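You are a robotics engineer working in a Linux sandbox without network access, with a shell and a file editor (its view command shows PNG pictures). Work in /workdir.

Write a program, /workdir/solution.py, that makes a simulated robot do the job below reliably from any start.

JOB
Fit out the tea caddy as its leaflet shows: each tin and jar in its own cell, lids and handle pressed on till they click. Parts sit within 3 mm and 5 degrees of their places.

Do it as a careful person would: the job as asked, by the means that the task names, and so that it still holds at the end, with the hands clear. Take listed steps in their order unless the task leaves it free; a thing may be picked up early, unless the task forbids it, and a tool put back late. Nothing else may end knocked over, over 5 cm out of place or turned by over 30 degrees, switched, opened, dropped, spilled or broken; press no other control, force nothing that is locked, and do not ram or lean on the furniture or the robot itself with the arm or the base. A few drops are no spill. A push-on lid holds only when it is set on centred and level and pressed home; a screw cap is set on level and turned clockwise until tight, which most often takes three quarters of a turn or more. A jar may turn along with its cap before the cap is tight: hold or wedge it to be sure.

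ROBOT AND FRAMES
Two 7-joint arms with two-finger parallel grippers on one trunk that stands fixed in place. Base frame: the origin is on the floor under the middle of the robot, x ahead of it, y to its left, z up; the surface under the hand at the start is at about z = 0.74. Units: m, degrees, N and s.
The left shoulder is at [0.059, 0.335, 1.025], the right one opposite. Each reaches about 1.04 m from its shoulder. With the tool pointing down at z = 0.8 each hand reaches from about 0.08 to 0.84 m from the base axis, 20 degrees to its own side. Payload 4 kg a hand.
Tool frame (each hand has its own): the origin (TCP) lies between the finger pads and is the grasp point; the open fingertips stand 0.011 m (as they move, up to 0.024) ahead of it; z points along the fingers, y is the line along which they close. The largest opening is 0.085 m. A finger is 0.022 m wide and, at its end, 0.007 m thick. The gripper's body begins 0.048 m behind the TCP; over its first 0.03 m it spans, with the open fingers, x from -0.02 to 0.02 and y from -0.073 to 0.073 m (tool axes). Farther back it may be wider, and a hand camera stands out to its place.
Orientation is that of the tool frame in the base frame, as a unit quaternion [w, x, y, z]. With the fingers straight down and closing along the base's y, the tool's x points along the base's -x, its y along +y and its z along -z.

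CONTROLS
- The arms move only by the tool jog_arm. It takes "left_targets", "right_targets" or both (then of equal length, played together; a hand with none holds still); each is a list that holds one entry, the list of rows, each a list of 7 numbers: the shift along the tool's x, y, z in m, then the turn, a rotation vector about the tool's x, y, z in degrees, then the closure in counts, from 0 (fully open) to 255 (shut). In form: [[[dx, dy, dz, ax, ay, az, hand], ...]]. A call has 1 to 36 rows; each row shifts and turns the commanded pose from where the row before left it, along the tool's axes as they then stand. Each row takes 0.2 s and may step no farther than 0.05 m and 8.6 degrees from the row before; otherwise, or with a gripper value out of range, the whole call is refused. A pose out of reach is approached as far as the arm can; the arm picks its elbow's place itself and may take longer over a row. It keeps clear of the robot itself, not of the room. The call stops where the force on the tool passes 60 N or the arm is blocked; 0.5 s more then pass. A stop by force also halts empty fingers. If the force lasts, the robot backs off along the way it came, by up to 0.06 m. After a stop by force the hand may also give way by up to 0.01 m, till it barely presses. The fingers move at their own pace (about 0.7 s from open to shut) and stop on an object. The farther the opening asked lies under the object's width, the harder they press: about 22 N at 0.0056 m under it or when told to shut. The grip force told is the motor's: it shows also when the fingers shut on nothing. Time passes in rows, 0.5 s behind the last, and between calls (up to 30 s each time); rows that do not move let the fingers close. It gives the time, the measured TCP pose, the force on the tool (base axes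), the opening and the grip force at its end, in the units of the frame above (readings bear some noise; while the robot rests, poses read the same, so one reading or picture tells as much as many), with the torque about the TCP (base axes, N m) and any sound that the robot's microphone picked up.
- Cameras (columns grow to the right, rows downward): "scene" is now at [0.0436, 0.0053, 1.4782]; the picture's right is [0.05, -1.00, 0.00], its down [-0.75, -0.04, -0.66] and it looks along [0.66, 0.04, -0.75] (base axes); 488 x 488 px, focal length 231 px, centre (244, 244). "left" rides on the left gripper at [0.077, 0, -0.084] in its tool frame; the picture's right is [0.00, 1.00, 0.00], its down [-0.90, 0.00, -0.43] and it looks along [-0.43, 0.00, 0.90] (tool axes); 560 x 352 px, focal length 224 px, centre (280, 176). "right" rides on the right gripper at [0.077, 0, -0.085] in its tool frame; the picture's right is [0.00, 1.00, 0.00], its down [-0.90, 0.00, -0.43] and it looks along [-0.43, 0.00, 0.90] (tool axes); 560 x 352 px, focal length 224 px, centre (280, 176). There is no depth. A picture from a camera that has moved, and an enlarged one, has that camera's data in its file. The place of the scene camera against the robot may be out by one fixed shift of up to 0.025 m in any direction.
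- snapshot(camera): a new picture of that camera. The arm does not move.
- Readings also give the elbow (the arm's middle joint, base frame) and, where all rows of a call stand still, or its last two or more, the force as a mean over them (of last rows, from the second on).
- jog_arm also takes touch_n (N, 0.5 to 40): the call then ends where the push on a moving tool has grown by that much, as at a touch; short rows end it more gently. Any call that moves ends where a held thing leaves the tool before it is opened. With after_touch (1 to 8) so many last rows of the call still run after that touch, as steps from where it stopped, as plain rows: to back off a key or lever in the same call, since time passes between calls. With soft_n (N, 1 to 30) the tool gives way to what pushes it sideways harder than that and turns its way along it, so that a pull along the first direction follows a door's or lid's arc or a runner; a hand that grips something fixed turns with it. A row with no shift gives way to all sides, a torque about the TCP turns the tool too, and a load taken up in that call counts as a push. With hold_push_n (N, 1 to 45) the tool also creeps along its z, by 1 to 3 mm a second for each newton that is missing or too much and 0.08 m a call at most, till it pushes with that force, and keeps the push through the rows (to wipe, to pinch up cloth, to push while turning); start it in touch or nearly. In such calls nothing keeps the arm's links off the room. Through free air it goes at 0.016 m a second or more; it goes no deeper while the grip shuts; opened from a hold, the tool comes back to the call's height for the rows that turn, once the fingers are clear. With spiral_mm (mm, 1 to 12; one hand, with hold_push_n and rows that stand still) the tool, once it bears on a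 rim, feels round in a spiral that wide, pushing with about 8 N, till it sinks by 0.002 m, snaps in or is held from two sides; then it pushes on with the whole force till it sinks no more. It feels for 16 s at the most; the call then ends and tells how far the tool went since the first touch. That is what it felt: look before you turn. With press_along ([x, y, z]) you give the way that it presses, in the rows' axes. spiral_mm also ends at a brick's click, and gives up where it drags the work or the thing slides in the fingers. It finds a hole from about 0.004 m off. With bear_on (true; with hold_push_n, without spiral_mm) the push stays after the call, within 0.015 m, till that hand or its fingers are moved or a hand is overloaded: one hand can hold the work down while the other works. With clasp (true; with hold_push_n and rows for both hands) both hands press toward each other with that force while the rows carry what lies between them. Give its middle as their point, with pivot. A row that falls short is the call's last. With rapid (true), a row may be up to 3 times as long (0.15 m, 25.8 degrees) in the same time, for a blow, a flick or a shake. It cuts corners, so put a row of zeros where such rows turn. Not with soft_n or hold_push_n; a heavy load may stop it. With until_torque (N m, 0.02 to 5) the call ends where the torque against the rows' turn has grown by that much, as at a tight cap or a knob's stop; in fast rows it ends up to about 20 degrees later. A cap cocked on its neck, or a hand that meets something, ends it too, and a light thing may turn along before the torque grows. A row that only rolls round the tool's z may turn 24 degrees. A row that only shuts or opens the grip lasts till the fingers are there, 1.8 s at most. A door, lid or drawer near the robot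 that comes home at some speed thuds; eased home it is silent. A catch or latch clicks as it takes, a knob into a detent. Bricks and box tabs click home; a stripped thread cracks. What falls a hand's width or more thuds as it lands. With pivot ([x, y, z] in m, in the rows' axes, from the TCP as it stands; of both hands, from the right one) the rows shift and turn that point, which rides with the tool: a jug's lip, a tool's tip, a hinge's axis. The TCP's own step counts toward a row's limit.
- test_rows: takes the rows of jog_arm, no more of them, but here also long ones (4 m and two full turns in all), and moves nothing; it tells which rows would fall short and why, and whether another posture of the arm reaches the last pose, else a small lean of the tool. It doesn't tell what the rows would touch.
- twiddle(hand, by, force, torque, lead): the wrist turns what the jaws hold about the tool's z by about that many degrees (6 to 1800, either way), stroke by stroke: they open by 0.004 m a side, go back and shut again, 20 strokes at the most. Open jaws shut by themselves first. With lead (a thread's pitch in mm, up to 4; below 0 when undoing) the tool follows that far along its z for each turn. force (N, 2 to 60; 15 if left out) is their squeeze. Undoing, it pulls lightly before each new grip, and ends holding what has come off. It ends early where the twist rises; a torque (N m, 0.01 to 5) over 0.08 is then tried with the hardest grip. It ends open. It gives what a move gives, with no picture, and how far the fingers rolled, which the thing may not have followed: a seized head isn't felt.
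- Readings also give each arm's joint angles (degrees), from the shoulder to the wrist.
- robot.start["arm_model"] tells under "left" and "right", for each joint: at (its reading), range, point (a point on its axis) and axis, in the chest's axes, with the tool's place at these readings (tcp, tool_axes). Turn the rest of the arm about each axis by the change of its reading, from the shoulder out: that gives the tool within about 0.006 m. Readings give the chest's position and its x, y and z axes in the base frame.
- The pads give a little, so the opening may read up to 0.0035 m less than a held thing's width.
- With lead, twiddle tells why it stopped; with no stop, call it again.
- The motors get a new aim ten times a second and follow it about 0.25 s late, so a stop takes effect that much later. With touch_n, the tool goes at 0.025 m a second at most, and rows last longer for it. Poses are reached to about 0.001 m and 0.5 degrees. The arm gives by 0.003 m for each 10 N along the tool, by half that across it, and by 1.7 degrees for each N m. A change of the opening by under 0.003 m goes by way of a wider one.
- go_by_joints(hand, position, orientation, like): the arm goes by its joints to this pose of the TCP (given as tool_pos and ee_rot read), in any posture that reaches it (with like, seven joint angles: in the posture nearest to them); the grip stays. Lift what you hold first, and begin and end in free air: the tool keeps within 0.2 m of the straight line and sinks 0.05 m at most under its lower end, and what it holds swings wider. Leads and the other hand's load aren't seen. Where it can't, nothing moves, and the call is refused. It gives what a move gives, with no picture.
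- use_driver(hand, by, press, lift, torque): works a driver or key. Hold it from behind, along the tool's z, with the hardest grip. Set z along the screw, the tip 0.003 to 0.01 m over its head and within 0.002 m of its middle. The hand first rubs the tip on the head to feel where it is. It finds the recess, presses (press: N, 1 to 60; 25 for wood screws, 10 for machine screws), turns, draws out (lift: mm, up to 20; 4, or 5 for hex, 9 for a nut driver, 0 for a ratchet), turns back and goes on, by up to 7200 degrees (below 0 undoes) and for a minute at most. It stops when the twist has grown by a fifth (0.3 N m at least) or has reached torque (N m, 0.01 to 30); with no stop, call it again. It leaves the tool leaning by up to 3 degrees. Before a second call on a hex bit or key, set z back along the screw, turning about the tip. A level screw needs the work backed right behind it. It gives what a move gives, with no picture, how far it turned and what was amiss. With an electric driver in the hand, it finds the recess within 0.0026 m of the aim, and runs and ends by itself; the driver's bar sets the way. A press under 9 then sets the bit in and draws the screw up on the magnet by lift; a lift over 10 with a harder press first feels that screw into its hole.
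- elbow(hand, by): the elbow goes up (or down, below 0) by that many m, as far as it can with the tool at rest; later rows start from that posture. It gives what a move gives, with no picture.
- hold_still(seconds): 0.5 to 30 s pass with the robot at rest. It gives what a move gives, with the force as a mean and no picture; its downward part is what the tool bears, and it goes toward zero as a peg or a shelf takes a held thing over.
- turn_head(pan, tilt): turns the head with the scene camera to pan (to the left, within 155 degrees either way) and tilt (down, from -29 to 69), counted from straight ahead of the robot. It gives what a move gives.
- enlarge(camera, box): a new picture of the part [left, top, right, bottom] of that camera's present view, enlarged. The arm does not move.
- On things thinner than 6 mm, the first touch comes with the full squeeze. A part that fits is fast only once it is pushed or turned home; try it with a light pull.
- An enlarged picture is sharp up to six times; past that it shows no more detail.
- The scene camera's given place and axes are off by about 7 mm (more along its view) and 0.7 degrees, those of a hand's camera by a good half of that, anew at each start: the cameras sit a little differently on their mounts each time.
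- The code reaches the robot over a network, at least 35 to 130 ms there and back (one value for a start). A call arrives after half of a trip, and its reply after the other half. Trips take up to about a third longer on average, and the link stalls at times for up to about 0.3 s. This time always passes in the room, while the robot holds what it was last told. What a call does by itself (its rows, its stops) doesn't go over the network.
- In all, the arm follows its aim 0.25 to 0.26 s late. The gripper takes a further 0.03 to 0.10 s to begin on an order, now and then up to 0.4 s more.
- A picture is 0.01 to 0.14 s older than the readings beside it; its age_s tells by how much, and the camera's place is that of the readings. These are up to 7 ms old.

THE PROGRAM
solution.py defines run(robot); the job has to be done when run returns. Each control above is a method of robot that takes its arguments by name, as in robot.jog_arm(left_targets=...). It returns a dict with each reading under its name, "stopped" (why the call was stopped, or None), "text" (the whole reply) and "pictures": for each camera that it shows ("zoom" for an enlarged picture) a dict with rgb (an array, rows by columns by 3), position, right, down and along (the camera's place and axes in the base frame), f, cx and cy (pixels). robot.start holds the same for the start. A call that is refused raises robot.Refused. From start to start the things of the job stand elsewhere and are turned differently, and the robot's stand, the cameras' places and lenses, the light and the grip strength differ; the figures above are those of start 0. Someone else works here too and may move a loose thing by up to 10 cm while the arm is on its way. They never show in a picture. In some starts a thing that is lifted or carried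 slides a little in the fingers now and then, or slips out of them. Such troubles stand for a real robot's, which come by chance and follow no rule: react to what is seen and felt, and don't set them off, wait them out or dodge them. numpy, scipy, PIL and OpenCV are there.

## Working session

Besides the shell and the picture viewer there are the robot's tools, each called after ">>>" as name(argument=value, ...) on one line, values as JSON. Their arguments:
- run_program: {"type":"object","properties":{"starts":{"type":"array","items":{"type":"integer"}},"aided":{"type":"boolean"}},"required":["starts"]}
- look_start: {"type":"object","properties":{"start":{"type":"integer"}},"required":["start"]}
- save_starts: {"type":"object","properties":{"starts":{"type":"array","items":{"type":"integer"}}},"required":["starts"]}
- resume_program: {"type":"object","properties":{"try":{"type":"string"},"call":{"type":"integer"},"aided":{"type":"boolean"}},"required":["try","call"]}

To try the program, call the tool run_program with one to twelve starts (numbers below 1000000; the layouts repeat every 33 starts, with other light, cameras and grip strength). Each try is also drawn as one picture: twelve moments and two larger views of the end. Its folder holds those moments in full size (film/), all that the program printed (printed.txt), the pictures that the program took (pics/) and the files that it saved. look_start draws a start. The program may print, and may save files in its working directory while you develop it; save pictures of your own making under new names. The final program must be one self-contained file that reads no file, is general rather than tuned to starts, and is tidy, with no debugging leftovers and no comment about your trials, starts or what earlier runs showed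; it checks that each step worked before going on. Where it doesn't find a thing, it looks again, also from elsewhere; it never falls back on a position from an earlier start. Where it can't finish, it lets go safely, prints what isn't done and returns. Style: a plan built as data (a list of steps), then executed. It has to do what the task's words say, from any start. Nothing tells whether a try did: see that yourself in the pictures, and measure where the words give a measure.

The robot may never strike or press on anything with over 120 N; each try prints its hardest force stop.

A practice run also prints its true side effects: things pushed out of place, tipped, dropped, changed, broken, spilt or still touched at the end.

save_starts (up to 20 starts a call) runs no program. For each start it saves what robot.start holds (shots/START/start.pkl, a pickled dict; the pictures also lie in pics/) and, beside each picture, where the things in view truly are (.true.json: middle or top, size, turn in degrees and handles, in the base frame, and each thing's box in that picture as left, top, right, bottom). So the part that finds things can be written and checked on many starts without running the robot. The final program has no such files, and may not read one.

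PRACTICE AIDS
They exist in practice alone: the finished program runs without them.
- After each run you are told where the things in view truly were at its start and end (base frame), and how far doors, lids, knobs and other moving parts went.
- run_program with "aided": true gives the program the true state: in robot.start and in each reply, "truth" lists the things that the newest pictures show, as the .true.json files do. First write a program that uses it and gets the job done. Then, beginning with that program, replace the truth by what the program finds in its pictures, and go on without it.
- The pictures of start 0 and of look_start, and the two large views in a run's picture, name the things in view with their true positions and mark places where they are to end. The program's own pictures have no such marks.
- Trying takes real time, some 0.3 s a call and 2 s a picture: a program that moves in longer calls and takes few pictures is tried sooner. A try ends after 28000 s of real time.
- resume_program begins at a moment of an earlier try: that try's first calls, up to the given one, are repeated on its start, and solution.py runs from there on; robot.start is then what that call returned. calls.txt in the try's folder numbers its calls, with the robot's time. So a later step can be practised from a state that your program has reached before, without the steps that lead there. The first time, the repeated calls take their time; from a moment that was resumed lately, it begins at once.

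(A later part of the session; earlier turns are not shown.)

```bash
cd /workdir && cat src/60_grasps.py src/65_hands.py
```

```text
# ---------------------------------------------------------------- choosing grasps

PAD_POINT = 0.006       # how far behind the fingertips a thing is meant to be pinched
# The long divider stands so near the handle that the hand has to come a little askew.
SKEWS = [(0, 0, 0)] + [(a * roll, 0, b * yaw) for roll, yaw in ((3, 2), (3, 4)) for a in (1, -1) for b in (1, -1)]
MEETING_PLACES = [(0.5, 0, 1.0), (0.6, 0, 1.0), (0.42, 0, 0.98)]


@dataclass
class Hold:
    """A way of having a part between the pads."""
    cost: float
    frame: np.ndarray   # the part's frame in the tool frame
    pinch: np.ndarray   # the point midway between the pads' contacts, in the part's frame
    width: float        # the opening that the gripper reads on it
    opening: float      # the opening with which the fingers come to it
    depth: float        # how far the fingertips reach past the pinch
    room: float = 0.002     # the least gap between the hand and what it is not to touch


@dataclass
class Handling:
    """How a kind of part is gripped and set in."""
    holds: list
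    turns: range        # turns about its axis that leave it the same
    entry: float        # how high over its seat it meets the opening
    force: float        # the push that seats it
    clicks: bool = False


@dataclass
class Grasp:
    cost: float
    arm: Arm
    hold: Hold
    tool: np.ndarray    # the tool's pose
    exit: tuple = ()    # the shifts by which a picked thing is drawn out
    taker: object = None    # the grasp of the hand that takes the thing over


def holds(width, opening, height, pitches, rolls=(0,), places=(0,), depth=PAD_POINT):
    """Holds at a height and at places along the part, with the fingers leaning. Height and depth may go by the pitch."""
    found = []
    for x, pitch, roll in itertools.product(places, pitches, rolls):
        z, past = (value(pitch) if callable(value) else value for value in (height, depth))
        tool = pose((x, 0, z), tool_axes(0, pitch, roll)) @ pose(UP * (past - finger_tip(width)))
        cost = 20 * abs(x) + min(abs(pitch) / 25, 3) ** 2 + 0.3 * (pitch < 0) + min(abs(roll) / 15, 3) ** 2
        found.append(Hold(cost, inv(tool), np.array([x, 0, z]), width, opening, past))
    return found


def tips_at(height):
    """The height of the pinch, for each pitch, at which the fingers' foremost corner is at that height."""
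    def pinch(pitch):
        cosine, sine = np.cos(np.radians(pitch)), np.sin(np.radians(pitch))
        return height + PAD_POINT * cosine + np.copysign(0.011 * sine, cosine)
    return pinch


def tips_under(drop):
    """The depth, for each pitch, at which the fingers' lowest corner is that far under the middle of a lying part."""
    return lambda pitch: (drop - 0.011 * abs(np.sin(np.radians(pitch)))) / np.cos(np.radians(pitch))


ROUND, HALF_TURN, SIDEWAYS = range(0, 360, 15), range(0, 360, 180), (90, -90)
LEANS = (0, 15, -15, 30, -30)
PITCHES = (0, 12, -12, 24, -24, 36, -36, 48)
STEEP = PITCHES + (-48, 60, -60, 72, -72)
LYING_BARREL = holds(0.0483, 0.066, 0.022, (90, -90, 110, -110), depth=0.008)

# Each kind's first holds are for a part that stands; the further ones are for one that has fallen.
HANDLING = {
    SHORT_DIVIDER: Handling(holds(0.0045, 0.022, tips_at(0.021), PITCHES)
                            + holds(0.0396, 0.054, 0.02, LEANS, SIDEWAYS, (-0.044, -0.032, 0.032, 0.044), tips_under(0.0014)),
                            HALF_TURN, 0.032, 7),
    LONG_DIVIDER: Handling(holds(0.0045, 0.018, tips_at(0.021), PITCHES + (52, 56, 62), places=(0, -0.0295, 0.0295))
                           + holds(0.0396, 0.054, 0.02, LEANS, SIDEWAYS, (-0.08, -0.04, -0.02, 0.02, 0.04, 0.08), tips_under(0.0014)),
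                           HALF_TURN, 0.04, 7),
    TIN: Handling(holds(0.0483, 0.063, tips_at(0.051), STEEP) + LYING_BARREL, ROUND, 0.04, 5),
    LIDDED_TIN: Handling(holds(0.0503, 0.065, tips_at(0.075), STEEP) + LYING_BARREL, ROUND, 0.04, 5),
    JAR: Handling(holds(0.0425, 0.057, tips_at(0.0575), STEEP) + LYING_BARREL, ROUND, 0.04, 5),
    LID: Handling(holds(0.0503, 0.065, tips_at(0.003), STEEP) + holds(0.0503, 0.065, tips_at(0.0122), (135, -135, 120, -120)),
                  ROUND, 0.011, 14, True),
    HANDLE: Handling(holds(0.0196, 0.04, HANDLE_BAR, (0, 12, -12, 24, -24), (0, 10, -10, 20, -20), depth=0.01)
                     + holds(0.0196, 0.04, HANDLE_BAR, LEANS, SIDEWAYS, (-0.032, 0.032), tips_under(0.007)),
                     HALF_TURN, HANDLE_PIN, 25, True),
}


def cheapest(grasps):
    return min(filter(None, grasps), key=lambda grasp: grasp.cost, default=None)


def backed(tool, length):
    return tool @ pose(-UP * length)


def nearest_turn(thing, frame, like):
    """The turn about its axis that leaves the thing the same and brings the frame nearest to `like`."""
    yaw = bearing((inv(frame) @ like)[:, 0])
    return 180 * round(yaw / 180) if thing.flat else yaw


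def squared(thing, hold, frame):
    """The hold on a thing that was in that frame, as the flat pads force it to be when they close."""
    frame = frame @ upright((0, 0, 0), nearest_turn(thing, frame, hold.frame))
    if thing.kind in DIVIDERS:
        axis = frame[:3, np.abs(frame[1, :3]).argmax()]
        change = swing(axis, axis * (0, 1, 0))
    else:
        axis = frame[:3, 0 if thing.kind is HANDLE else 2]
        change = swing(axis, axis * (1, 0, 1))
    frame = pose(apply(frame, hold.pinch) * (1, 0, 1), turn(*change) @ frame[:3, :3]) @ pose(-hold.pinch)
    return replace(hold, frame=frame, room=0.0005)


class Planner:
    """Each of picking, placing, relaying and passing gives the best grasp of its sort for an arm and a hold, or None."""

    def __init__(self, world):
        self.world, self.arms = world, world.rig.arms

    def judge(self, options, thing):
        """The cheapest of the options, each a grasp with the (solids, poses) that have to be free for it."""
        room, ground, best = self.world.solids(thing), self.world.ground(), None
        for grasp, needs in sorted(options, key=lambda option: option[0].cost):
            if best and grasp.cost > best.cost:
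                break
            gap = 0.012
            for solids in (solids.moved(frame) for solids, frames in needs for frame in frames):
                gap = solids.gap(room, gap)
                if min(gap, solids.gap(ground, 0.003)) < grasp.hold.room:
                    break
            else:
                best = cheapest([best, replace(grasp, cost=grasp.cost + (0.012 - gap) ** 2 * 4e4)])
        return best

    def choose(self, thing, *uses, arms=None):
        """The cheapest arm and hold for all the uses, each (method, frame). Gives the first use's grasp."""
        best = None
        for hold, arm in itertools.product(sorted(HANDLING[thing.kind].holds, key=lambda hold: hold.cost), arms or self.arms):
            if best and hold.cost + 1 > best.cost:
                break
            grasps = list(itertools.takewhile(bool, (use(arm, thing, frame, hold) for use, frame in uses)))
            if len(grasps) == len(uses):
                best = cheapest([best, replace(grasps[0], cost=hold.cost + sum(grasp.cost for grasp in grasps))])
        return best

    def picking(self, arm, thing, frame, hold, slack=0):
        """Picking the thing up from the frame."""
        options, tight = [], thing.kind is LONG_DIVIDER
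        for yaw, skew in itertools.product(HANDLING[thing.kind].turns, SKEWS if tight else SKEWS[:1]):
            tool = frame @ upright(hold.pinch * (np.cos(np.radians(yaw)), 0, 1)) @ pose(rotation=turn(*skew) @ turn(z=yaw))
            tool = tool @ pose(-hold.pinch) @ inv(hold.frame)
            cost = arm.strain(tool) + (norm(skew) / 3) ** 2 + (0 if thing.flat else (tool[2, 1] / 0.1) ** 2)
            aside = [(UP * 0.024, UP * 0.024 + side * tool[:3, 1], UP * 0.05 + 1.5 * side * tool[:3, 1]) for side in (-0.04, 0.04)]
            for exit in [(UP * 0.03, UP * 0.06)] + aside * tight:
                way_in, way_out = [backed(tool, length) for length in (0, 0.02, 0.04)], [shifted(tool, shift) for shift in exit]
                if tool[2, 2] < -0.2 and all(arm.reaches(stop, slack) for stop in (tool, way_in[-1], way_out[-1])):
                    needs = [(gripper(hold.opening), way_in), (gripper(hold.width), way_out)]
                    options.append((Grasp(cost + len(exit) / 2, arm, hold, tool, exit), needs))
        return self.judge(options, thing)

    def placing(self, arm, thing, frame, hold, slack=0, turns=None):
        """Setting the thing down at the frame."""
        handling, options = HANDLING[thing.kind], []
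        for yaw in turns or handling.turns:
            tool = frame @ upright((0, 0, 0), yaw) @ inv(hold.frame)
            way = [shifted(tool, UP * height) for height in (0, 0.015, 0.03, handling.entry + 0.02)]
            if tool[2, 2] < -0.2 and arm.reaches(way[0], slack) and arm.reaches(way[-1], slack):
                options.append((Grasp(arm.strain(tool), arm, hold, tool), [(gripper(hold.width + 0.007), way)]))
        return self.judge(options, thing)

    def free_spots(self, thing, near, stance=pose(), gap=0.02):
        """Free and level places for the thing in that stance, on the table or on the rack, the nearest first."""
        world, standing = self.world, stance[2, 2] > 0.9
        room, yaws = world.solids(thing), [0] if standing and not thing.flat else range(0, 180, 30)
        frames = [upright(point + UP * world.floor(point), yaw) @ stance
                  for point in grid((0.33, -0.42, 0), (0.74, 0.56, 0), 0.04) for yaw in yaws]
        if standing and thing.kind is HANDLE:
            frames = [world.rack.frame]
        if standing and thing.kind is LONG_DIVIDER:
            frames += [world.rack.frame @ upright((0, y, RACK_TOP), yaw) for y in (0.115, 0.135) for yaw in (0, -9, 9)]
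        for frame in sorted(frames, key=lambda frame: norm((frame[:3, 3] - near)[:2])):
            on_rack = standing and (thing.kind is HANDLE or frame[2, 3] > TABLE + RACK_TOP)
            if thing.kind.solids.moved(shifted(frame, UP * 0.042 * on_rack)).gap(room, gap) >= gap:
                yield frame

    def clearing(self, arm):
        """Setting the held thing down anywhere, upright or else as it may lie."""
        thing = arm.held
        for rotation, gap in itertools.product([turn()] + FALLEN[thing.kind], (0.075, 0.02)):
            for spot in itertools.islice(self.free_spots(thing, thing.middle, thing.kind.resting(rotation), gap), 60):
                if grasp := self.placing(arm, thing, spot, arm.hold):
                    return grasp
        raise Trouble(f"there is no spot for the {thing.name}")

    def relaying(self, arm, thing, goal, hold):
        """Standing the thing on a spot from which it can be taken again for the goal."""
        if hold.frame[2, 2] > -0.2 or thing.kind is HANDLE:
            return None
        place, near, found = self.choose(thing, (self.placing, goal)), (2 * thing.middle + goal[:3, 3]) / 3, []
        for spot in itertools.islice(self.free_spots(thing, near), 150) if place else ():
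            detour = 10 * norm((spot[:3, 3] - near)[:2])
            if found and (len(found) > 12 or detour + 2 > cheapest(found).cost):
                break
            down = self.placing(arm, thing, spot, hold)
            up = down and self.picking(place.arm, thing, spot, place.hold)
            if up:
                found.append(replace(down, cost=down.cost + up.cost + detour))
        return cheapest(found)

    def passing(self, arm, thing, goal, hold):
        """Holding the thing out to the other hand, which takes it in a hold that suits the goal."""
        handling, best = HANDLING[thing.kind], None
        for taken in sorted(handling.holds, key=lambda hold: hold.cost):
            if best and taken.cost + 2 > best.cost:
                break
            for yaw in handling.turns[::1 if thing.flat else 2] if self.placing(arm.other, thing, goal, taken) else ():
                taker = hold.frame @ upright((0, 0, 0), yaw) @ inv(taken.frame)
                ways = [backed(taker, length) for length in (0, 0.03, 0.06, 0.1)] + [pose(UP * 0.03) @ taker]
                gap = min(gripper(taken.opening).moved(frame).gap(gripper(hold.opening), 0.012) for frame in ways)
                if gap > 0.004:
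                    best = cheapest([best, self.meeting(arm, thing, hold, Grasp(taken.cost + (0.012 - gap) * 400, arm.other, taken, taker))])
        return best

    def meeting(self, arm, thing, hold, taker):
        """Where the hands meet, given the taker's pose in the giver's frame: each leans in from its own side."""
        between, apart = unit(UP + taker.tool[:3, 2]), unit(UP - taker.tool[:3, 2])
        axes = np.array([np.cross(between, apart) * arm.sign, apart * arm.sign, between])
        options, load = [], gripper(hold.width) + thing.kind.solids.moved(hold.frame)
        for place, yaw, lean_out in itertools.product(MEETING_PLACES, (0, -20, 20, -40, 40), (0, 20, -20)):
            give = pose(place, turn(z=yaw) @ turn(y=-lean_out) @ FINGERS_DOWN @ (axes * [[np.linalg.det(axes)], [1], [1]]))
            take = give @ taker.tool
            if all(one.reaches(backed(tool, length)) for one, tool in ((arm, give), (arm.other, take)) for length in (0, 0.1)):
                cost = taker.cost + arm.strain(give) + arm.other.strain(take) + (yaw / 40) ** 2
                grasp = Grasp(cost, arm, hold, give, taker=replace(taker, tool=take))
                options.append((grasp, [(load, [give]), (gripper(taker.hold.opening), [take])]))
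        return self.judge(options, thing)


# ---------------------------------------------------------------- handling

class Handler:
    """Picks things up, stands them down and passes them from hand to hand."""

    def __init__(self, world):
        self.world, self.rig, self.planner = world, world.rig, Planner(world)

    def fetch(self, part, goal):
        """Gets such a part into a hand, in a hold that suits the goal. Gives that arm."""
        planner = self.planner
        for _ in range(6):
            arm = next((arm for arm in self.rig.arms if arm.held), None)
            if not arm:
                self.pick(*self.choose(part, goal))
            elif arm.held.name != part:
                self.put_down(planner.clearing(arm))
            elif planner.placing(arm, arm.held, goal, arm.hold, SLACK / 2):
                return arm
            elif grasp := planner.relaying(arm, arm.held, goal, arm.hold):
                self.put_down(grasp)
            elif grasp := planner.passing(arm, arm.held, goal, arm.hold):
                self.hand_over(grasp)
            else:
                self.put_down(planner.clearing(arm))
        raise Trouble(f"no hold on the {part} was reached that suits its place")

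    def choose(self, part, goal):
        """Which of the parts of that name to pick up, and how; or else a neighbour that may be in the way."""
        planner = self.planner
        things = sorted((thing for thing in self.world.loose if thing.name == part), key=lambda thing: norm(thing.middle - goal[:3, 3]))
        for use, thing in itertools.product((planner.placing, planner.relaying, planner.passing), things):
            if grasp := planner.choose(thing, (planner.picking, thing.frame), (use, goal)):
                return thing, grasp
        for thing in things:
            neighbours = [other for other in self.world.loose if not other.flat and other.name != part and other.solids.gap(thing.solids, 0.07) < 0.07]
            for other in sorted(neighbours, key=lambda other: norm(other.middle - thing.middle)):
                if grasp := planner.choose(other, (planner.picking, other.frame)):
                    return other, grasp
        raise Trouble(f"no grip on the {part} is free" if things else f"no {part} is in sight")

    def pick(self, thing, grasp):
        """Grips the thing, after two looks on the way. It is drawn out with the hand's next travel."""
        world, arm, hold = self.world, grasp.arm, grasp.hold
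        world.park(arm.other)
        arm.grip(hold.opening)
        world.travel(arm, arm.drawn_in(backed(grasp.tool, 0.11)))
        near = [other for other in world.loose if norm(other.middle - thing.middle) < 0.17 and (other is thing or not world.in_rack(other))]
        self.check(near, self.rig.look(arm, [thing.middle], 0.2))
        grasp = self.planner.picking(arm, thing, thing.frame, hold) or self.planner.picking(arm, thing, thing.frame, hold, SLACK)
        if not grasp:
            raise Trouble(f"the grip on the {thing.name} is not free")
        relative = inv(thing.frame) @ grasp.tool
        world.travel(arm, backed(grasp.tool, 0.04))
        self.check([thing], self.rig.look(arm, thing.solids.wire))
        world.lose(thing)
        self.close_on(arm, thing, hold, thing.frame @ relative)
        world.lost.remove(thing)
        arm.way_out = [shifted(arm.aim, shift) for shift in grasp.exit]

    def check(self, things, picture):
        if changed := self.world.check(things, [picture]):
            raise Trouble(f"the {changed[0].name} is not as it was")

    def close_on(self, arm, thing, hold, tool):
        """Feels its way in to the thing and grips it. Beside a thin one, the fingertips first touch the ground."""
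        arm.way_out = [backed(tool, 0.04)]
        arm.move(backed(tool, 0.03))
        if hold.depth < 0.003:
            arm.feel(backed(tool, -0.007), 3, 0.003)
            tool = backed(arm.aim, finger_tip(hold.width) - finger_tip(hold.opening))
        elif arm.feel(tool, 4):
            raise Trouble(f"the fingers met something on their way to the {thing.name}")
        arm.move(tool)
        arm.grip(0)
        if abs(arm.read("grip_width") - hold.width) > 0.003:
            arm.grip(hold.opening)
            raise Trouble(f"the fingers did not close on the {thing.name}")
        arm.held, arm.hold = thing, squared(thing, hold, inv(arm.pose) @ thing.frame)

    def hand_over(self, grasp):
        world, thing, giver, taker, hold = self.world, grasp.arm.held, grasp.arm, grasp.taker.arm, grasp.taker.hold
        relative = inv(grasp.tool @ giver.hold.frame) @ grasp.taker.tool
        world.park(taker)
        world.travel(giver, grasp.tool)
        taker.grip(hold.opening)
        for length, lookers in ((0.1, (giver, taker)), (0.04, (taker,))):
            world.travel(taker, backed(thing.frame @ relative, length))
            if world.measure_hold(giver, [self.rig.look(arm, thing.solids.wire) for arm in lookers]) is False:
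                raise Trouble(f"the {thing.name} is not seen in the hand")
        self.close_on(taker, thing, hold, thing.frame @ relative)
        giver.held, giver.way_out, taker.way_out = None, [backed(giver.aim, 0.1)], []
        giver.grip(giver.hold.opening)
        world.park(giver)

    def check_hold(self, arm, closely=False):
        """Sees how the held thing sits. One that is flat or has slid is also looked at from the side."""
        thing, before, closely = arm.held, arm.held.solids.wire, closely or arm.held.flat
        pictures = [self.rig.look(arm, before, 0.025)] + (self.world.view_across(arm) if closely else [])
        found = self.world.measure_hold(arm, pictures)
        if not closely and (not found or norm(thing.solids.wire - before, axis=1).max() > 0.005):
            self.check_hold(arm, True)
        elif found is False:
            raise Trouble(f"the {thing.name} is not seen in the hand")

    def tool_for(self, arm, goal, like=None):
        """The tool's pose for setting the held thing down at the goal; turned as in `like`, if that is given."""
        leeway = (SLACK / 2, None) if like is None else (SLACK, [nearest_turn(arm.held, goal, like @ arm.hold.frame)])
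        grasp = self.planner.placing(arm, arm.held, goal, arm.hold, *leeway)
        if not grasp:
            raise Trouble(f"the {arm.held.name} can't be set down in this hold")
        return grasp.tool

    def put_down(self, grasp):
        arm, spot = grasp.arm, grasp.tool @ grasp.hold.frame
        self.world.travel(arm, shifted(grasp.tool, UP * 0.025))
        self.check_hold(arm)
        tool = self.tool_for(arm, spot, grasp.tool)
        self.world.travel(arm, shifted(tool, UP * 0.008))
        arm.way_out = [shifted(tool, UP * 0.025)]
        if not arm.lower(tool[2, 3] - 0.012, 2):
            raise Trouble(f"the {arm.held.name} found no footing")
        self.world.loose.append(arm.held)
        arm.held.frame = shifted(spot, (arm.held.frame - spot)[:3, 3] * (1, 1, 0))
        self.release(arm)

    @staticmethod
    def release(arm):
        arm.held, arm.way_out = None, [shifted(arm.aim, UP * 0.04)]
        arm.grip(arm.hold.width + 0.007)
        arm.leave()
```

```bash
cd /workdir && cat src/70_steps.py; cat mk.sh st.sh; cat dev/rec.py
```

```text
# ---------------------------------------------------------------- the job

@dataclass(eq=False)
class Step:
    part: str
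    place: np.ndarray   # the part's frame in the caddy's
    onto: str = ""      # the tin that a lid goes on

    def __str__(self):
        return f"{self.part} on the {self.onto}" if self.onto else self.part


TEAS, PANTRY = ("black tea", "green tea", "mint tea", "lemon tea"), ("coffee", "cocoa", "sugar", "honey")
COLUMNS, BACK_ROW, FRONT_ROW = (np.arange(4) - 1.5) * CELL_PITCH, CELL_PITCH / 2, -CELL_PITCH / 2
LID_SEAT, HANDLE_SEAT = 0.082, 0.023

PLAN = [
    *(Step("short divider", upright((x, 0, CADDY_FLOOR), 90)) for x in (-CELL_PITCH, 0, CELL_PITCH)),
    Step("long divider", upright((0, 0, CADDY_FLOOR))),
    *(Step(tea, upright((x, BACK_ROW, CADDY_FLOOR))) for tea, x in zip(TEAS, COLUMNS)),
    *(Step("lid", upright((x, BACK_ROW, LID_SEAT)), tea) for tea, x in zip(TEAS, COLUMNS)),
    *(Step(jar, upright((x, FRONT_ROW, CADDY_FLOOR))) for jar, x in zip(PANTRY, COLUMNS)),
    Step("handle", upright((0, 0, HANDLE_SEAT))),
]
ATTEMPTS = 8            # at any one step
CENTRED = 0.0008        # a round part is let go of this near to its cell's middle
OFF_CENTRE = 0.0023     # and is centred again where it is seen farther off than this
OFF_PLACE = 0.003       # the same, after several attempts or once the handle is in the way
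RISEN = 0.005           # a flat part that is seen this far over its seat is set in again


class Fitter:
    """Carries out the steps."""

    def __init__(self, robot):
        self.rig = Rig(robot)
        self.world = World(self.rig)
        self.handler = Handler(self.world)
        self.done = {}      # the steps that are done, with the part that each has left in the caddy
        self.attempts = Counter()

    def pending(self):
        return [step for step in PLAN if step not in self.done]

    def base(self, step):
        """The thing that the step's part goes into or onto."""
        return next((thing for thing in self.world.seated if thing.name == step.onto), self.world.caddy)

    def goal(self, step):
        goal = self.world.caddy.frame @ step.place
        return shifted(goal, (self.base(step).middle - goal[:3, 3]) * (1, 1, 0)) if step.onto else goal

    def carry_out(self, step):
        arm = self.handler.fetch(step.part, self.goal(step))
        self.insert(arm, step)
        self.inspect(arm)

    def recover(self):
        """Takes the hands out of the way, and sees where everything is now."""
        for arm in self.rig.arms:
            arm.aim = arm.pose
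            if arm.held and arm.empty:
                self.world.lost.append(arm.held)
                arm.held = None
                arm.grip(arm.read("grip_width") + 0.007)
        self.world.search()

    def withdraw(self):
        """Sets down what is still held and takes the hands clear."""
        for arm in self.rig.arms:
            try:
                arm.aim = arm.pose
                if arm.held and arm.empty:
                    arm.held = None
                if arm.held:
                    self.handler.put_down(self.handler.planner.clearing(arm))
                self.world.park(arm)
            except Trouble as trouble:
                print(trouble)

    # ---- setting in

    def insert(self, arm, step):
        thing, goal = arm.held, self.goal(step)
        self.rig.sounds.clear()
        in_cell = not thing.flat and not step.onto and norm((thing.frame - goal)[:3, 3]) < 0.008
        if not in_cell and not self.bring_home(arm, step):
            raise Trouble(f"the {thing.name} does not go home")
        if not thing.flat:
            self.centre(arm, self.world.caddy.frame @ step.place)
        if step.onto:
            self.base(step).kind, self.done[step] = LIDDED_TIN, None
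        else:
            thing.frame, self.done[step] = self.goal(step), thing
            self.world.seated.append(thing)
        self.handler.release(arm)

    def bring_home(self, arm, step):
        """Carries the held part over its place, lines it up and pushes it in. Tells whether it is home."""
        entry = HANDLING[arm.held.kind].entry
        tool = self.handler.tool_for(arm, self.goal(step))
        self.world.travel(arm, arm.drawn_in(shifted(tool, UP * (entry + 0.07))))
        tool = self.line_up(arm, step, tool, check_base=bool(step.onto))
        for failures in range(4):
            self.world.travel(arm, shifted(tool, UP * (entry + 0.012)))
            tool = self.line_up(arm, step, tool, closely=failures > 1)
            arm.way_out = [shifted(tool, UP * (entry + 0.012))]
            if self.enter(arm, tool) and self.press(arm, tool):
                return True
        return False

    def line_up(self, arm, step, tool, check_base=False, closely=False):
        """Looks at the place and at the held part. Gives the tool's pose at which the part is home."""
        world = self.world
        pictures = [self.rig.look(arm, world.caddy.solids.wire)]
        if not world.measure(world.caddy, pictures):
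            pictures = [self.rig.look(None, world.caddy.solids.wire)]
            world.check_caddy(pictures)
        if check_base and world.measure(self.base(step), pictures) is False:
            raise Trouble(f"the {step.onto} is not in its cell")
        self.handler.check_hold(arm, closely)
        return self.handler.tool_for(arm, self.goal(step), tool)

    @staticmethod
    def enter(arm, tool):
        """Feels the held part into its opening. Tells whether it is in."""
        entry = HANDLING[arm.held.kind].entry
        guided = tool[2, 3] + min(entry, CADDY_RIM - CADDY_FLOOR) - 0.005
        for _ in range(2):
            arm.move(shifted(tool, UP * (entry + 0.004)), 0.01)
        while arm.pose[2, 3] > guided and arm.lower(guided - 0.002, 2):
            stuck = arm.pose[2, 3]
            if stuck > guided:
                arm.rummage(0.002)
            if arm.pose[2, 3] > max(guided, stuck - 0.002):
                return False
        return True

    def press(self, arm, tool):
        """Pushes the held part to the end of its way. Tells whether it is home."""
        handling, seat = HANDLING[arm.held.kind], tool[2, 3]
        for force in (handling.force, 1.5 * handling.force):
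            arm.lower(seat - 0.015, force)
            if self.rig.clicks() if handling.clicks else abs(arm.pose[2, 3] - seat) < 0.003:
                return True
        return False

    @staticmethod
    def centre(arm, place):
        """Shifts a round part, just off the floor, to the middle of its cell."""
        tool = shifted(arm.pose, (place - arm.held.frame)[:3, 3] * (1, 1, 0) + UP * 0.001)
        for _ in range(5):
            if norm((place - arm.held.frame)[:2, 3]) > CENTRED:
                arm.move(tool)

    # ---- checking

    def inspect(self, arm):
        """Measures the parts in the caddy. The steps of those that sit badly in two views are to be done again."""
        world, steps = self.world, [step for step in PLAN if self.done.get(step)]
        hidden = [step for step in steps[:-1] if self.done[step].flat and any(not thing.flat for thing in world.seated)]
        misses = {step: [] for step in reversed(steps) if step not in hidden}
        for choice in range(2):
            pictures = world.view_caddy(arm, choice) if misses else []
            world.check_caddy(pictures)
            for step in list(misses) if pictures else ():
                misses[step] += self.miss(step, pictures)
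                if misses[step] and norm(np.mean(misses[step], 0)) < 1:
                    del misses[step]
        for step, seen in misses.items():
            print(f"the {step} does not sit well and is set in again")
            world.seated.remove(self.done[step])
            (world.loose if seen else world.lost).append(self.done.pop(step))

    def miss(self, step, pictures):
        """How far the step's part is seen off its place, in shares of what is allowed; as a list, empty where it is gone."""
        thing, goal = self.done[step], self.goal(step)
        if thing.flat:
            found = self.world.measure_in_plane(thing, pictures, goal[:3, :3])
            miss = UP * max(0, (thing.solids.wire - apply(goal, thing.kind.solids.wire))[:, 2].max()) / RISEN
            thing.frame = goal if miss[2] < 1 else thing.frame
        else:
            found = self.world.measure(thing, pictures)
            miss = (thing.frame - goal)[:3, 3] / (OFF_CENTRE if self.pending() and self.attempts[step] < 4 else OFF_PLACE)
        return [] if found is False else [miss]


def run(robot):
    fitter, troubled = Fitter(robot), False
    while fitter.pending() and fitter.attempts[fitter.pending()[0]] < ATTEMPTS:
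        step = fitter.pending()[0]
        fitter.attempts[step] += 1
        try:
            if not fitter.world.surveyed:
                fitter.world.survey()
            elif troubled:
                fitter.recover()
            troubled = False
            fitter.carry_out(step)
        except Trouble as trouble:
            print(f"{step}: {trouble}")
            troubled = True
    fitter.withdraw()
    print("Not done: " + ", ".join(map(str, fitter.pending())) if fitter.pending() else "The caddy is fitted out.")
#!/bin/sh
cd /workdir; cat src/*.py dev/rec.py $@ > solution.py; python -c "import ast;ast.parse(open('solution.py').read())"; python -m pyflakes solution.py 2>/dev/null | head
#!/bin/sh
# st.sh runprefix : short status of runs
for d in runs/$1*; do echo "## $d: $(grep -c '== STEP' $d/log.txt) steps, $(grep '== END' $d/log.txt)"; awk '/== STEP/{s=$3} /PRINT|Traceback|Error/{print "  [" s "] " substr($0,1,150)}' $d/log.txt | uniq -c | head -${2:-12}; done


# ---- development wrapper
import pickle, time as _time, os as _os, traceback as _tb, builtins as _b
LOG=open('log.txt','w')
np.set_printoptions(precision=1,suppress=True,linewidth=200)
def log(*a): _b.print(*a,file=LOG,flush=True)
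def print(*a): log('PRINT',*a)
class Recorder:
    def __init__(s,robot):
        s.robot=robot; s.start=robot.start; s.Refused=robot.Refused; s.n=0; s.f=open('calls.pkl','wb'); s.dump('start',{},robot.start); s.truth=None; s.t=0
    def dump(s,name,kw,r):
        if isinstance(r,dict):
            r=dict(r); r['pictures']={k:{a:b for a,b in v.items() if a!='rgb'} for k,v in (r.get('pictures') or {}).items()}
        pickle.dump((s.n,name,kw,r),s.f); s.f.flush()
    def __getattr__(s,name):
        def f(**kw):
            s.n+=1
            try: r=getattr(s.robot,name)(**kw)
            except s.Refused as e:
                s.dump(name,kw,str(e)); log(s.n,name,'REFUSED',e); raise
            s.truth=r.get('truth') or s.truth; s.t=r.get('time_s',s.t)
            s.dump(name,kw,r); describe(s.n,name,kw,r); return r
        return f
def describe(n,name,kw,r):
    side='left' if 'left_targets' in kw else 'right' if 'right_targets' in kw else kw.get('hand')
    extra={k:str(v)[:150] for k,v in r.items() if not k.startswith(('left_','right_','chest','head','time_s','text','pictures','truth','left joints','right joints','stopped','stops')) and v and 'of its own' not in k}
    opt={k:v for k,v in kw.items() if k in('touch_n','hold_push_n','camera','soft_n')}
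    if name=='test_rows':
        if any('short' in k for k in extra): log(n,name,extra)
    elif side: log(n,r.get('time_s'),name[:3],side[0],len(kw.get(side+'_targets',[[]])[0]),opt or '',r[side+'_tool_pos'],'F',r[side+'_force'],'w',r[side+'_grip_width'],(r['stopped'] or '')[28:70],extra or '')
    else: log(n,name,opt,extra or '')
REC=None
def vs_truth(t):
    tr=[x for x in (REC.truth or []) if isinstance(x,dict) and (t.name in x['name'])and 'centre' in x]
    if not tr or t.frame is None: return ''
    x=min(tr,key=lambda x:norm(x['centre']-t.middle))
    return f"err {(t.middle-x['centre'])*1000} yaw {0 if t.kind.bands else wrap(2*(bearing(t.frame[:,0])-x['yaw']))/2:.1f} lean {lean(t.frame):.1f}/{x['tilt']}"
_measure=World.measure
_support=support; SUP=[]
def support(*a,**k):
    r=_support(*a,**k); SUP.append(round(float(r),2)); return r
def measure(self,thing,pictures,*a,**k):
    f=thing.frame; m=thing.middle; SUP.clear(); r=_measure(self,thing,pictures,*a,**k)
    held=any(arm.held is thing for arm in self.rig.arms)
    log('   M','held' if held else '',thing.name,r,SUP,'d',(thing.middle-m)*1000,turn_vector(thing.frame@inv(f)),vs_truth(thing)); return r
World.measure=measure
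def logged(name):
    old=getattr(World,name)
    def f(self,*a):
        before=list(self.lost); t0=_time.process_time(); old(self,*a)
        if before: log('   D',name,[(t.name,(t.middle*1000).round().tolist(),round(lean(t.frame)),vs_truth(t)) for t in before if t not in self.lost],'lost',[t.name for t in self.lost],'cpu',round(_time.process_time()-t0))
    setattr(World,name,f)
logged('detect'); logged('detect_fallen')
_ex=World.examine
def examine(self,guess):
    log('   EXAMINE',guess.name,guess.middle*1000,round(lean(guess.frame)),vs_truth(guess)); SUP.clear(); r=_ex(self,guess); log('   EXAMINED',*((r.middle*1000,round(lean(r.frame)),vs_truth(r)) if r else ('None',)),'cpu',round(_time.process_time())); return r
World.examine=examine
def hlog(name):
    old=getattr(Handler,name)
    def f(self,*a):
        g=a[-1]; t=inv(g.hold.frame); log('   >>',name,g.arm.side,'cost',round(g.cost,1),'pinch',g.hold.pinch*1000,'tool z in part',t[:3,2].round(2).tolist(),'at',g.tool[:3,3]*1000,'cpu',round(_time.process_time())); return old(self,*a)
    setattr(Handler,name,f)
for _n in ('pick','put_down','hand_over'): hlog(_n)
KINDS=dict(RACK=RACK,LEAFLET=LEAFLET,CADDY=CADDY,HANDLE=HANDLE,TRAY=TRAY,SHORT_DIVIDER=SHORT_DIVIDER,LONG_DIVIDER=LONG_DIVIDER,TIN=TIN,LIDDED_TIN=LIDDED_TIN,JAR=JAR,LID=LID)
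def freeze(x):
    if isinstance(x,Thing): return ('T',x.name,next(k for k,v in KINDS.items() if v is x.kind),x.frame)
    if isinstance(x,Solids): return ('S',vars(x))
    return [freeze(y) for y in x] if isinstance(x,list) else x
def thaw(x):
    if isinstance(x,tuple) and x[0]=='T': return Thing(x[1],KINDS[x[2]],x[3])
    if isinstance(x,tuple) and x[0]=='S': return Solids(**x[1])
    return [thaw(y) for y in x] if isinstance(x,list) else x
def save_state(f):
    st=dict(world={k:freeze(v) for k,v in vars(f.world).items() if k not in('rig','head_turns')},cams=[(c.correction,c.white) for c in (f.rig.left.camera,f.rig.right.camera,f.rig.head)],arms=[(a.aim,a.closure,freeze(a.held),a.hold and vars(a.hold),a.way_out) for a in f.rig.arms],done={PLAN.index(s):t and f.world.seated.index(t) for s,t in f.done.items()})
    pickle.dump(st,open(f'state{REC.n}.pkl','wb'))
_carry=Fitter.carry_out
def carry(self,step):
    k=[s is step for s in PLAN].index(True); save_state(self); log(f'== STEP {k} {step.part} call {REC.n} t {REC.t} cpu {_time.process_time():.0f}'); return _carry(self,step)
Fitter.carry_out=carry
_rec=Fitter.recover
def recover(self):
    save_state(self); log(f'== RECOVER call {REC.n}'); return _rec(self)
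Fitter.recover=recover
_ti=Trouble.__init__
def ti(self,*a): log('!! TROUBLE',*a); _ti(self,*a)
Trouble.__init__=ti
_centre=Fitter.inspect
def inspect(self,arm):
    _centre(self,arm); log('   OFF',' '.join(f"{t.name[:5]} {norm((t.frame-self.goal(s))[:3,3])*1000:.1f}" for s,t in self.done.items() if t and not t.flat))
Fitter.inspect=inspect
_press=Fitter.press
def press(self,arm,tool):
    r=_press(self,arm,tool); log('   PRESS',arm.held.name,r,((arm.pose-tool)[:3,3]*1000),self.rig.sounds); return r
Fitter.press=press
RESUME=None
_fi=Fitter.__init__
def fi(self,robot):
    if not RESUME: return _fi(self,robot)
    start,now,st=pickle.loads(__import__('base64').b64decode(RESUME)); mine=robot.start
    for v in start['pictures'].values(): v['rgb']=np.zeros(v['shape'],np.uint8)
    robot.start=start; _fi(self,robot); self.rig.readings.update(now); self.rig.readings.update(mine)
    for k,v in st['world'].items(): setattr(self.world,k,thaw(v))
    self.world.surveyed=True
    for c,(a,b) in zip((self.rig.left.camera,self.rig.right.camera,self.rig.head),st['cams']): c.correction,c.white=a,b
    for a,x in zip(self.rig.arms,st['arms']): a.aim,a.closure,a.held,a.hold,a.way_out=x[0],x[1],thaw(x[2]),x[3] and Hold(**x[3]),x[4]
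    self.done={PLAN[k]:None if v is None else self.world.seated[v] for k,v in st['done'].items()}
Fitter.__init__=fi
_run=run
def run(robot):
    global REC
    REC=Recorder(robot); t0=_time.time()
    try: _run(REC)
    except Exception as e: log(_tb.format_exc()); _b.print('EXC',str(e)[:80])
    log('== END',REC.n,REC.t,'cpu',round(_time.process_time()),'real',round(_time.time()-t0),'MB',__import__('resource').getrusage(0).ru_maxrss//1000)
```

```bash
cd /workdir && sed -i 's/^OFF_CENTRE = 0.0023 /OFF_CENTRE = 0.0021 /' src/70_steps.py && grep -n OFF_CENTRE src/70_steps.py && ./mk.sh && nproc && free -g && (time timeout 500 python t30.py 0 6 0 0 2>&1 | tail -12) 
```

```text
29:OFF_CENTRE = 0.0021     # and is centred again where it is seen farther off than this
186:            miss = (thing.frame - goal)[:3, 3] / (OFF_CENTRE if self.pending() and self.attempts[step] < 4 else OFF_PLACE)
2
               total        used        free      shared  buff/cache   available
Mem:               3           0           3           0           0           3
Swap:              0           0           0
   beyond reach right [ 0.2776 -0.0561  0.8768] [  82.   23.    0.  132.   62.   42. -141.]
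0 10
1 11
2 10
3 11
4 11
5 11
real	1m3.201s
user	1m2.832s
sys	0m0.548s
```

```bash
cd /workdir && cat t30.py | head -120; cat t31.py | head -30
```

```text
# kinematic mock: whole job with perfect sight; things are displaced at random.  t30.py seed count [share]
from t10 import *
import builtins
RP=Replay('runs/013_start7')
def setp(arm,f):
    R=arm.rig.readings; s=arm.side; R[s+'_tool_pos']=f[:3,3].tolist(); R[s+'_ee_rot']=np.roll(Rotation.from_matrix(f[:3,:3]).as_quat(),1).tolist()
    j=arm.joints(f); R[s+'_joint angles']=(j*np.where(np.arange(7)%2,1,-arm.sign)).tolist(); R[s+'_elbow']=arm.shoulder+turn(z=j[0])@turn(y=j[1])@UP*UPPER_ARM; arm.aim=f
    if arm.held: arm.held.frame=f@arm.hold.frame
def follow(self,way,**o):
    f=way[-1]
    if not self.reaches(f,7): print('   beyond reach',self.side,f[:3,3],self.joints(f).round())
    setp(self,f); return False
Arm.follow=follow; Arm.cross=lambda s,g:s.move(g)
def grip(self,o): self.rig.readings[self.side+'_grip_width']=o or self._w
Arm.grip=grip
def lower(self,h,force): setp(self,shifted(self.aim,UP*(h+.012-self.aim[2,3]))); return True
Arm.lower=lower
_co=Handler.close_on
def co(self,arm,thing,hold,tool):
    arm._w=hold.width; d=hold.depth; _co(self,arm,thing,replace(hold,depth=max(d,.003)),tool)
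Handler.close_on=co
class Pic: eye=np.zeros(3); given=pose()
Rig.look=lambda *a:Pic()
World.measure=lambda *a,**k:True
World.check=lambda *a:[]
World.search=lambda s:s.park()
Fitter.enter=staticmethod(lambda arm,tool:True)
def press(self,arm,tool): setp(arm,tool); return True
Fitter.press=press
def displace(w,t,rng,fall):
    home=t.middle; f0=t.frame
    for _ in range(300):
        if fall: xy=home[:2]+rng.normal(0,.08,2); f=upright((*xy,w.floor(xy)),rng.uniform(0,360))@t.kind.resting(FALLEN[t.kind][0])
        else: xy=home[:2]+turn(z=rng.uniform(0,360))[:2,0]*rng.uniform(.04,.1); f=upright((*xy,w.floor(xy)))
        t.frame=f; ly=w.leaflet.frame[1,3]
        if t.solids.gap(w.solids(t),.01)>.004 and xy[1]>ly-.56: return
    t.frame=f0
def mock(s,rng,share,fall):
    f=Fitter(RP); w=true_world(s); w.rig=f.rig; f.world=w; f.handler=Handler(w); w.surveyed=True; out=[]
    for a in f.rig.arms: setp(a,a.rest)
    for t in w.loose:
        if not t.flat and rng.random()<share: displace(w,t,rng,False)
    for k,step in enumerate(PLAN):
        c=[t for t in w.loose if t.name==step.part]
        if not c: break
        if rng.random()<fall:
            for o in c[1:]: o.name='x'+o.name
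            displace(w,c[0],rng,True)
        for att in range(3):
            try:
                if att: f.recover()
                f.carry_out(step); break
            except Trouble as e:
                t=next((a.held for a in f.rig.arms if a.held),c[0]); out.append(f'[{k} {str(e)[:34]} {t.middle[:2].round(2)} lean {lean(t.frame):.0f} gap {t.solids.gap(w.solids(t),.05)*1000:.0f}]')
        else: return out[:-2]+['FAILED']
        for o in w.loose: o.name=o.name.lstrip('x')
    return out
_tw=true_world
def true_world(s):
    w=_tw(s); lids=[t for t in w.loose if t.kind is LID]; r=np.random.default_rng(s)
    while len(lids)<4:
        t=Thing('lid',LID,upright((r.uniform(.38,.88),w.leaflet.frame[1,3]-r.uniform(.1,.5),.74))); t.frame[2,3]=w.floor(t.middle)
        if t.solids.gap(w.solids(),.02)>=.02: w.loose.append(t); lids.append(t)
    return w
if __name__=='__main__':
    seed,N,share,fall=int(sys.argv[1]),int(sys.argv[2]),float(sys.argv[3]),float(sys.argv[4])
    for i in range(seed,seed+N):
        t0=time.time(); o=mock(i%33,np.random.default_rng(i),share,fall); print(i,round(time.time()-t0),*o,flush=True)
from t30 import *
import t30
_ch=Handler.choose; IM=[]
class Stop(Exception): pass
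def top(w,t,label):
    im=np.full((300,300,3),255,np.uint8); c=t.middle
    def px(p): return int(150-(p[1]-c[1])*700),int(150-(p[0]-c[0])*700)
    for p in w.solids(t).wire: cv2.circle(im,px(p),1,(0,0,0))
    for p in t.solids.wire: cv2.circle(im,px(p),1,(0,0,255))
    x=w.fence.bounds()[0][0,0]; cv2.line(im,px((x,1)),px((x,-1)),(255,0,0)); y=w.fence.bounds()[0][2,1]; cv2.line(im,px((0,y)),px((1,y)),(255,0,0))
    cv2.putText(im,label,(3,14),0,.5,(0,120,0)); cv2.rectangle(im,(0,0),(299,299),(0,0,0)); return im
def ch(self,part,goal):
    try: return _ch(self,part,goal)
    except Trouble:
        w=self.world; t=next(t for t in w.loose if t.name==part); pl=self.planner
        can=pl.choose(t,(pl.picking,t.frame)); keep=w.loose; w.loose=[t]; alone=pl.choose(t,(pl.picking,t.frame))
        try: _ch(self,part,goal); full=True
        except Trouble: full=False
        w.loose=keep; print(I,part,t.middle.round(3),'pick',bool(can),'alone: pick',bool(alone),'full',full,flush=True); IM.append(top(w,t,str(I))); raise Stop
Handler.choose=ch
for I in map(int,sys.argv[1:]):
    try: mock(I%33,np.random.default_rng(I),*((.4,0) if I<200 else (0,.12)))
    except Stop: pass
while len(IM)%6: IM.append(IM[0]*0)
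cv2.imwrite('v/a.png',np.vstack([np.hstack(IM[k:k+6]) for k in range(0,len(IM),6)]))
```

```bash
cd /workdir && (timeout 250 python t30.py 118 1 0.4 0; timeout 200 python t30.py 129 1 0.4 0) 2>&1 | tail -12 & cd /workdir && (timeout 250 python t30.py 226 1 0 0.12; timeout 200 python t30.py 234 1 0 0.12) 2>&1 | tail; wait
```

```text
118 12
129 12
226 13
234 14
```

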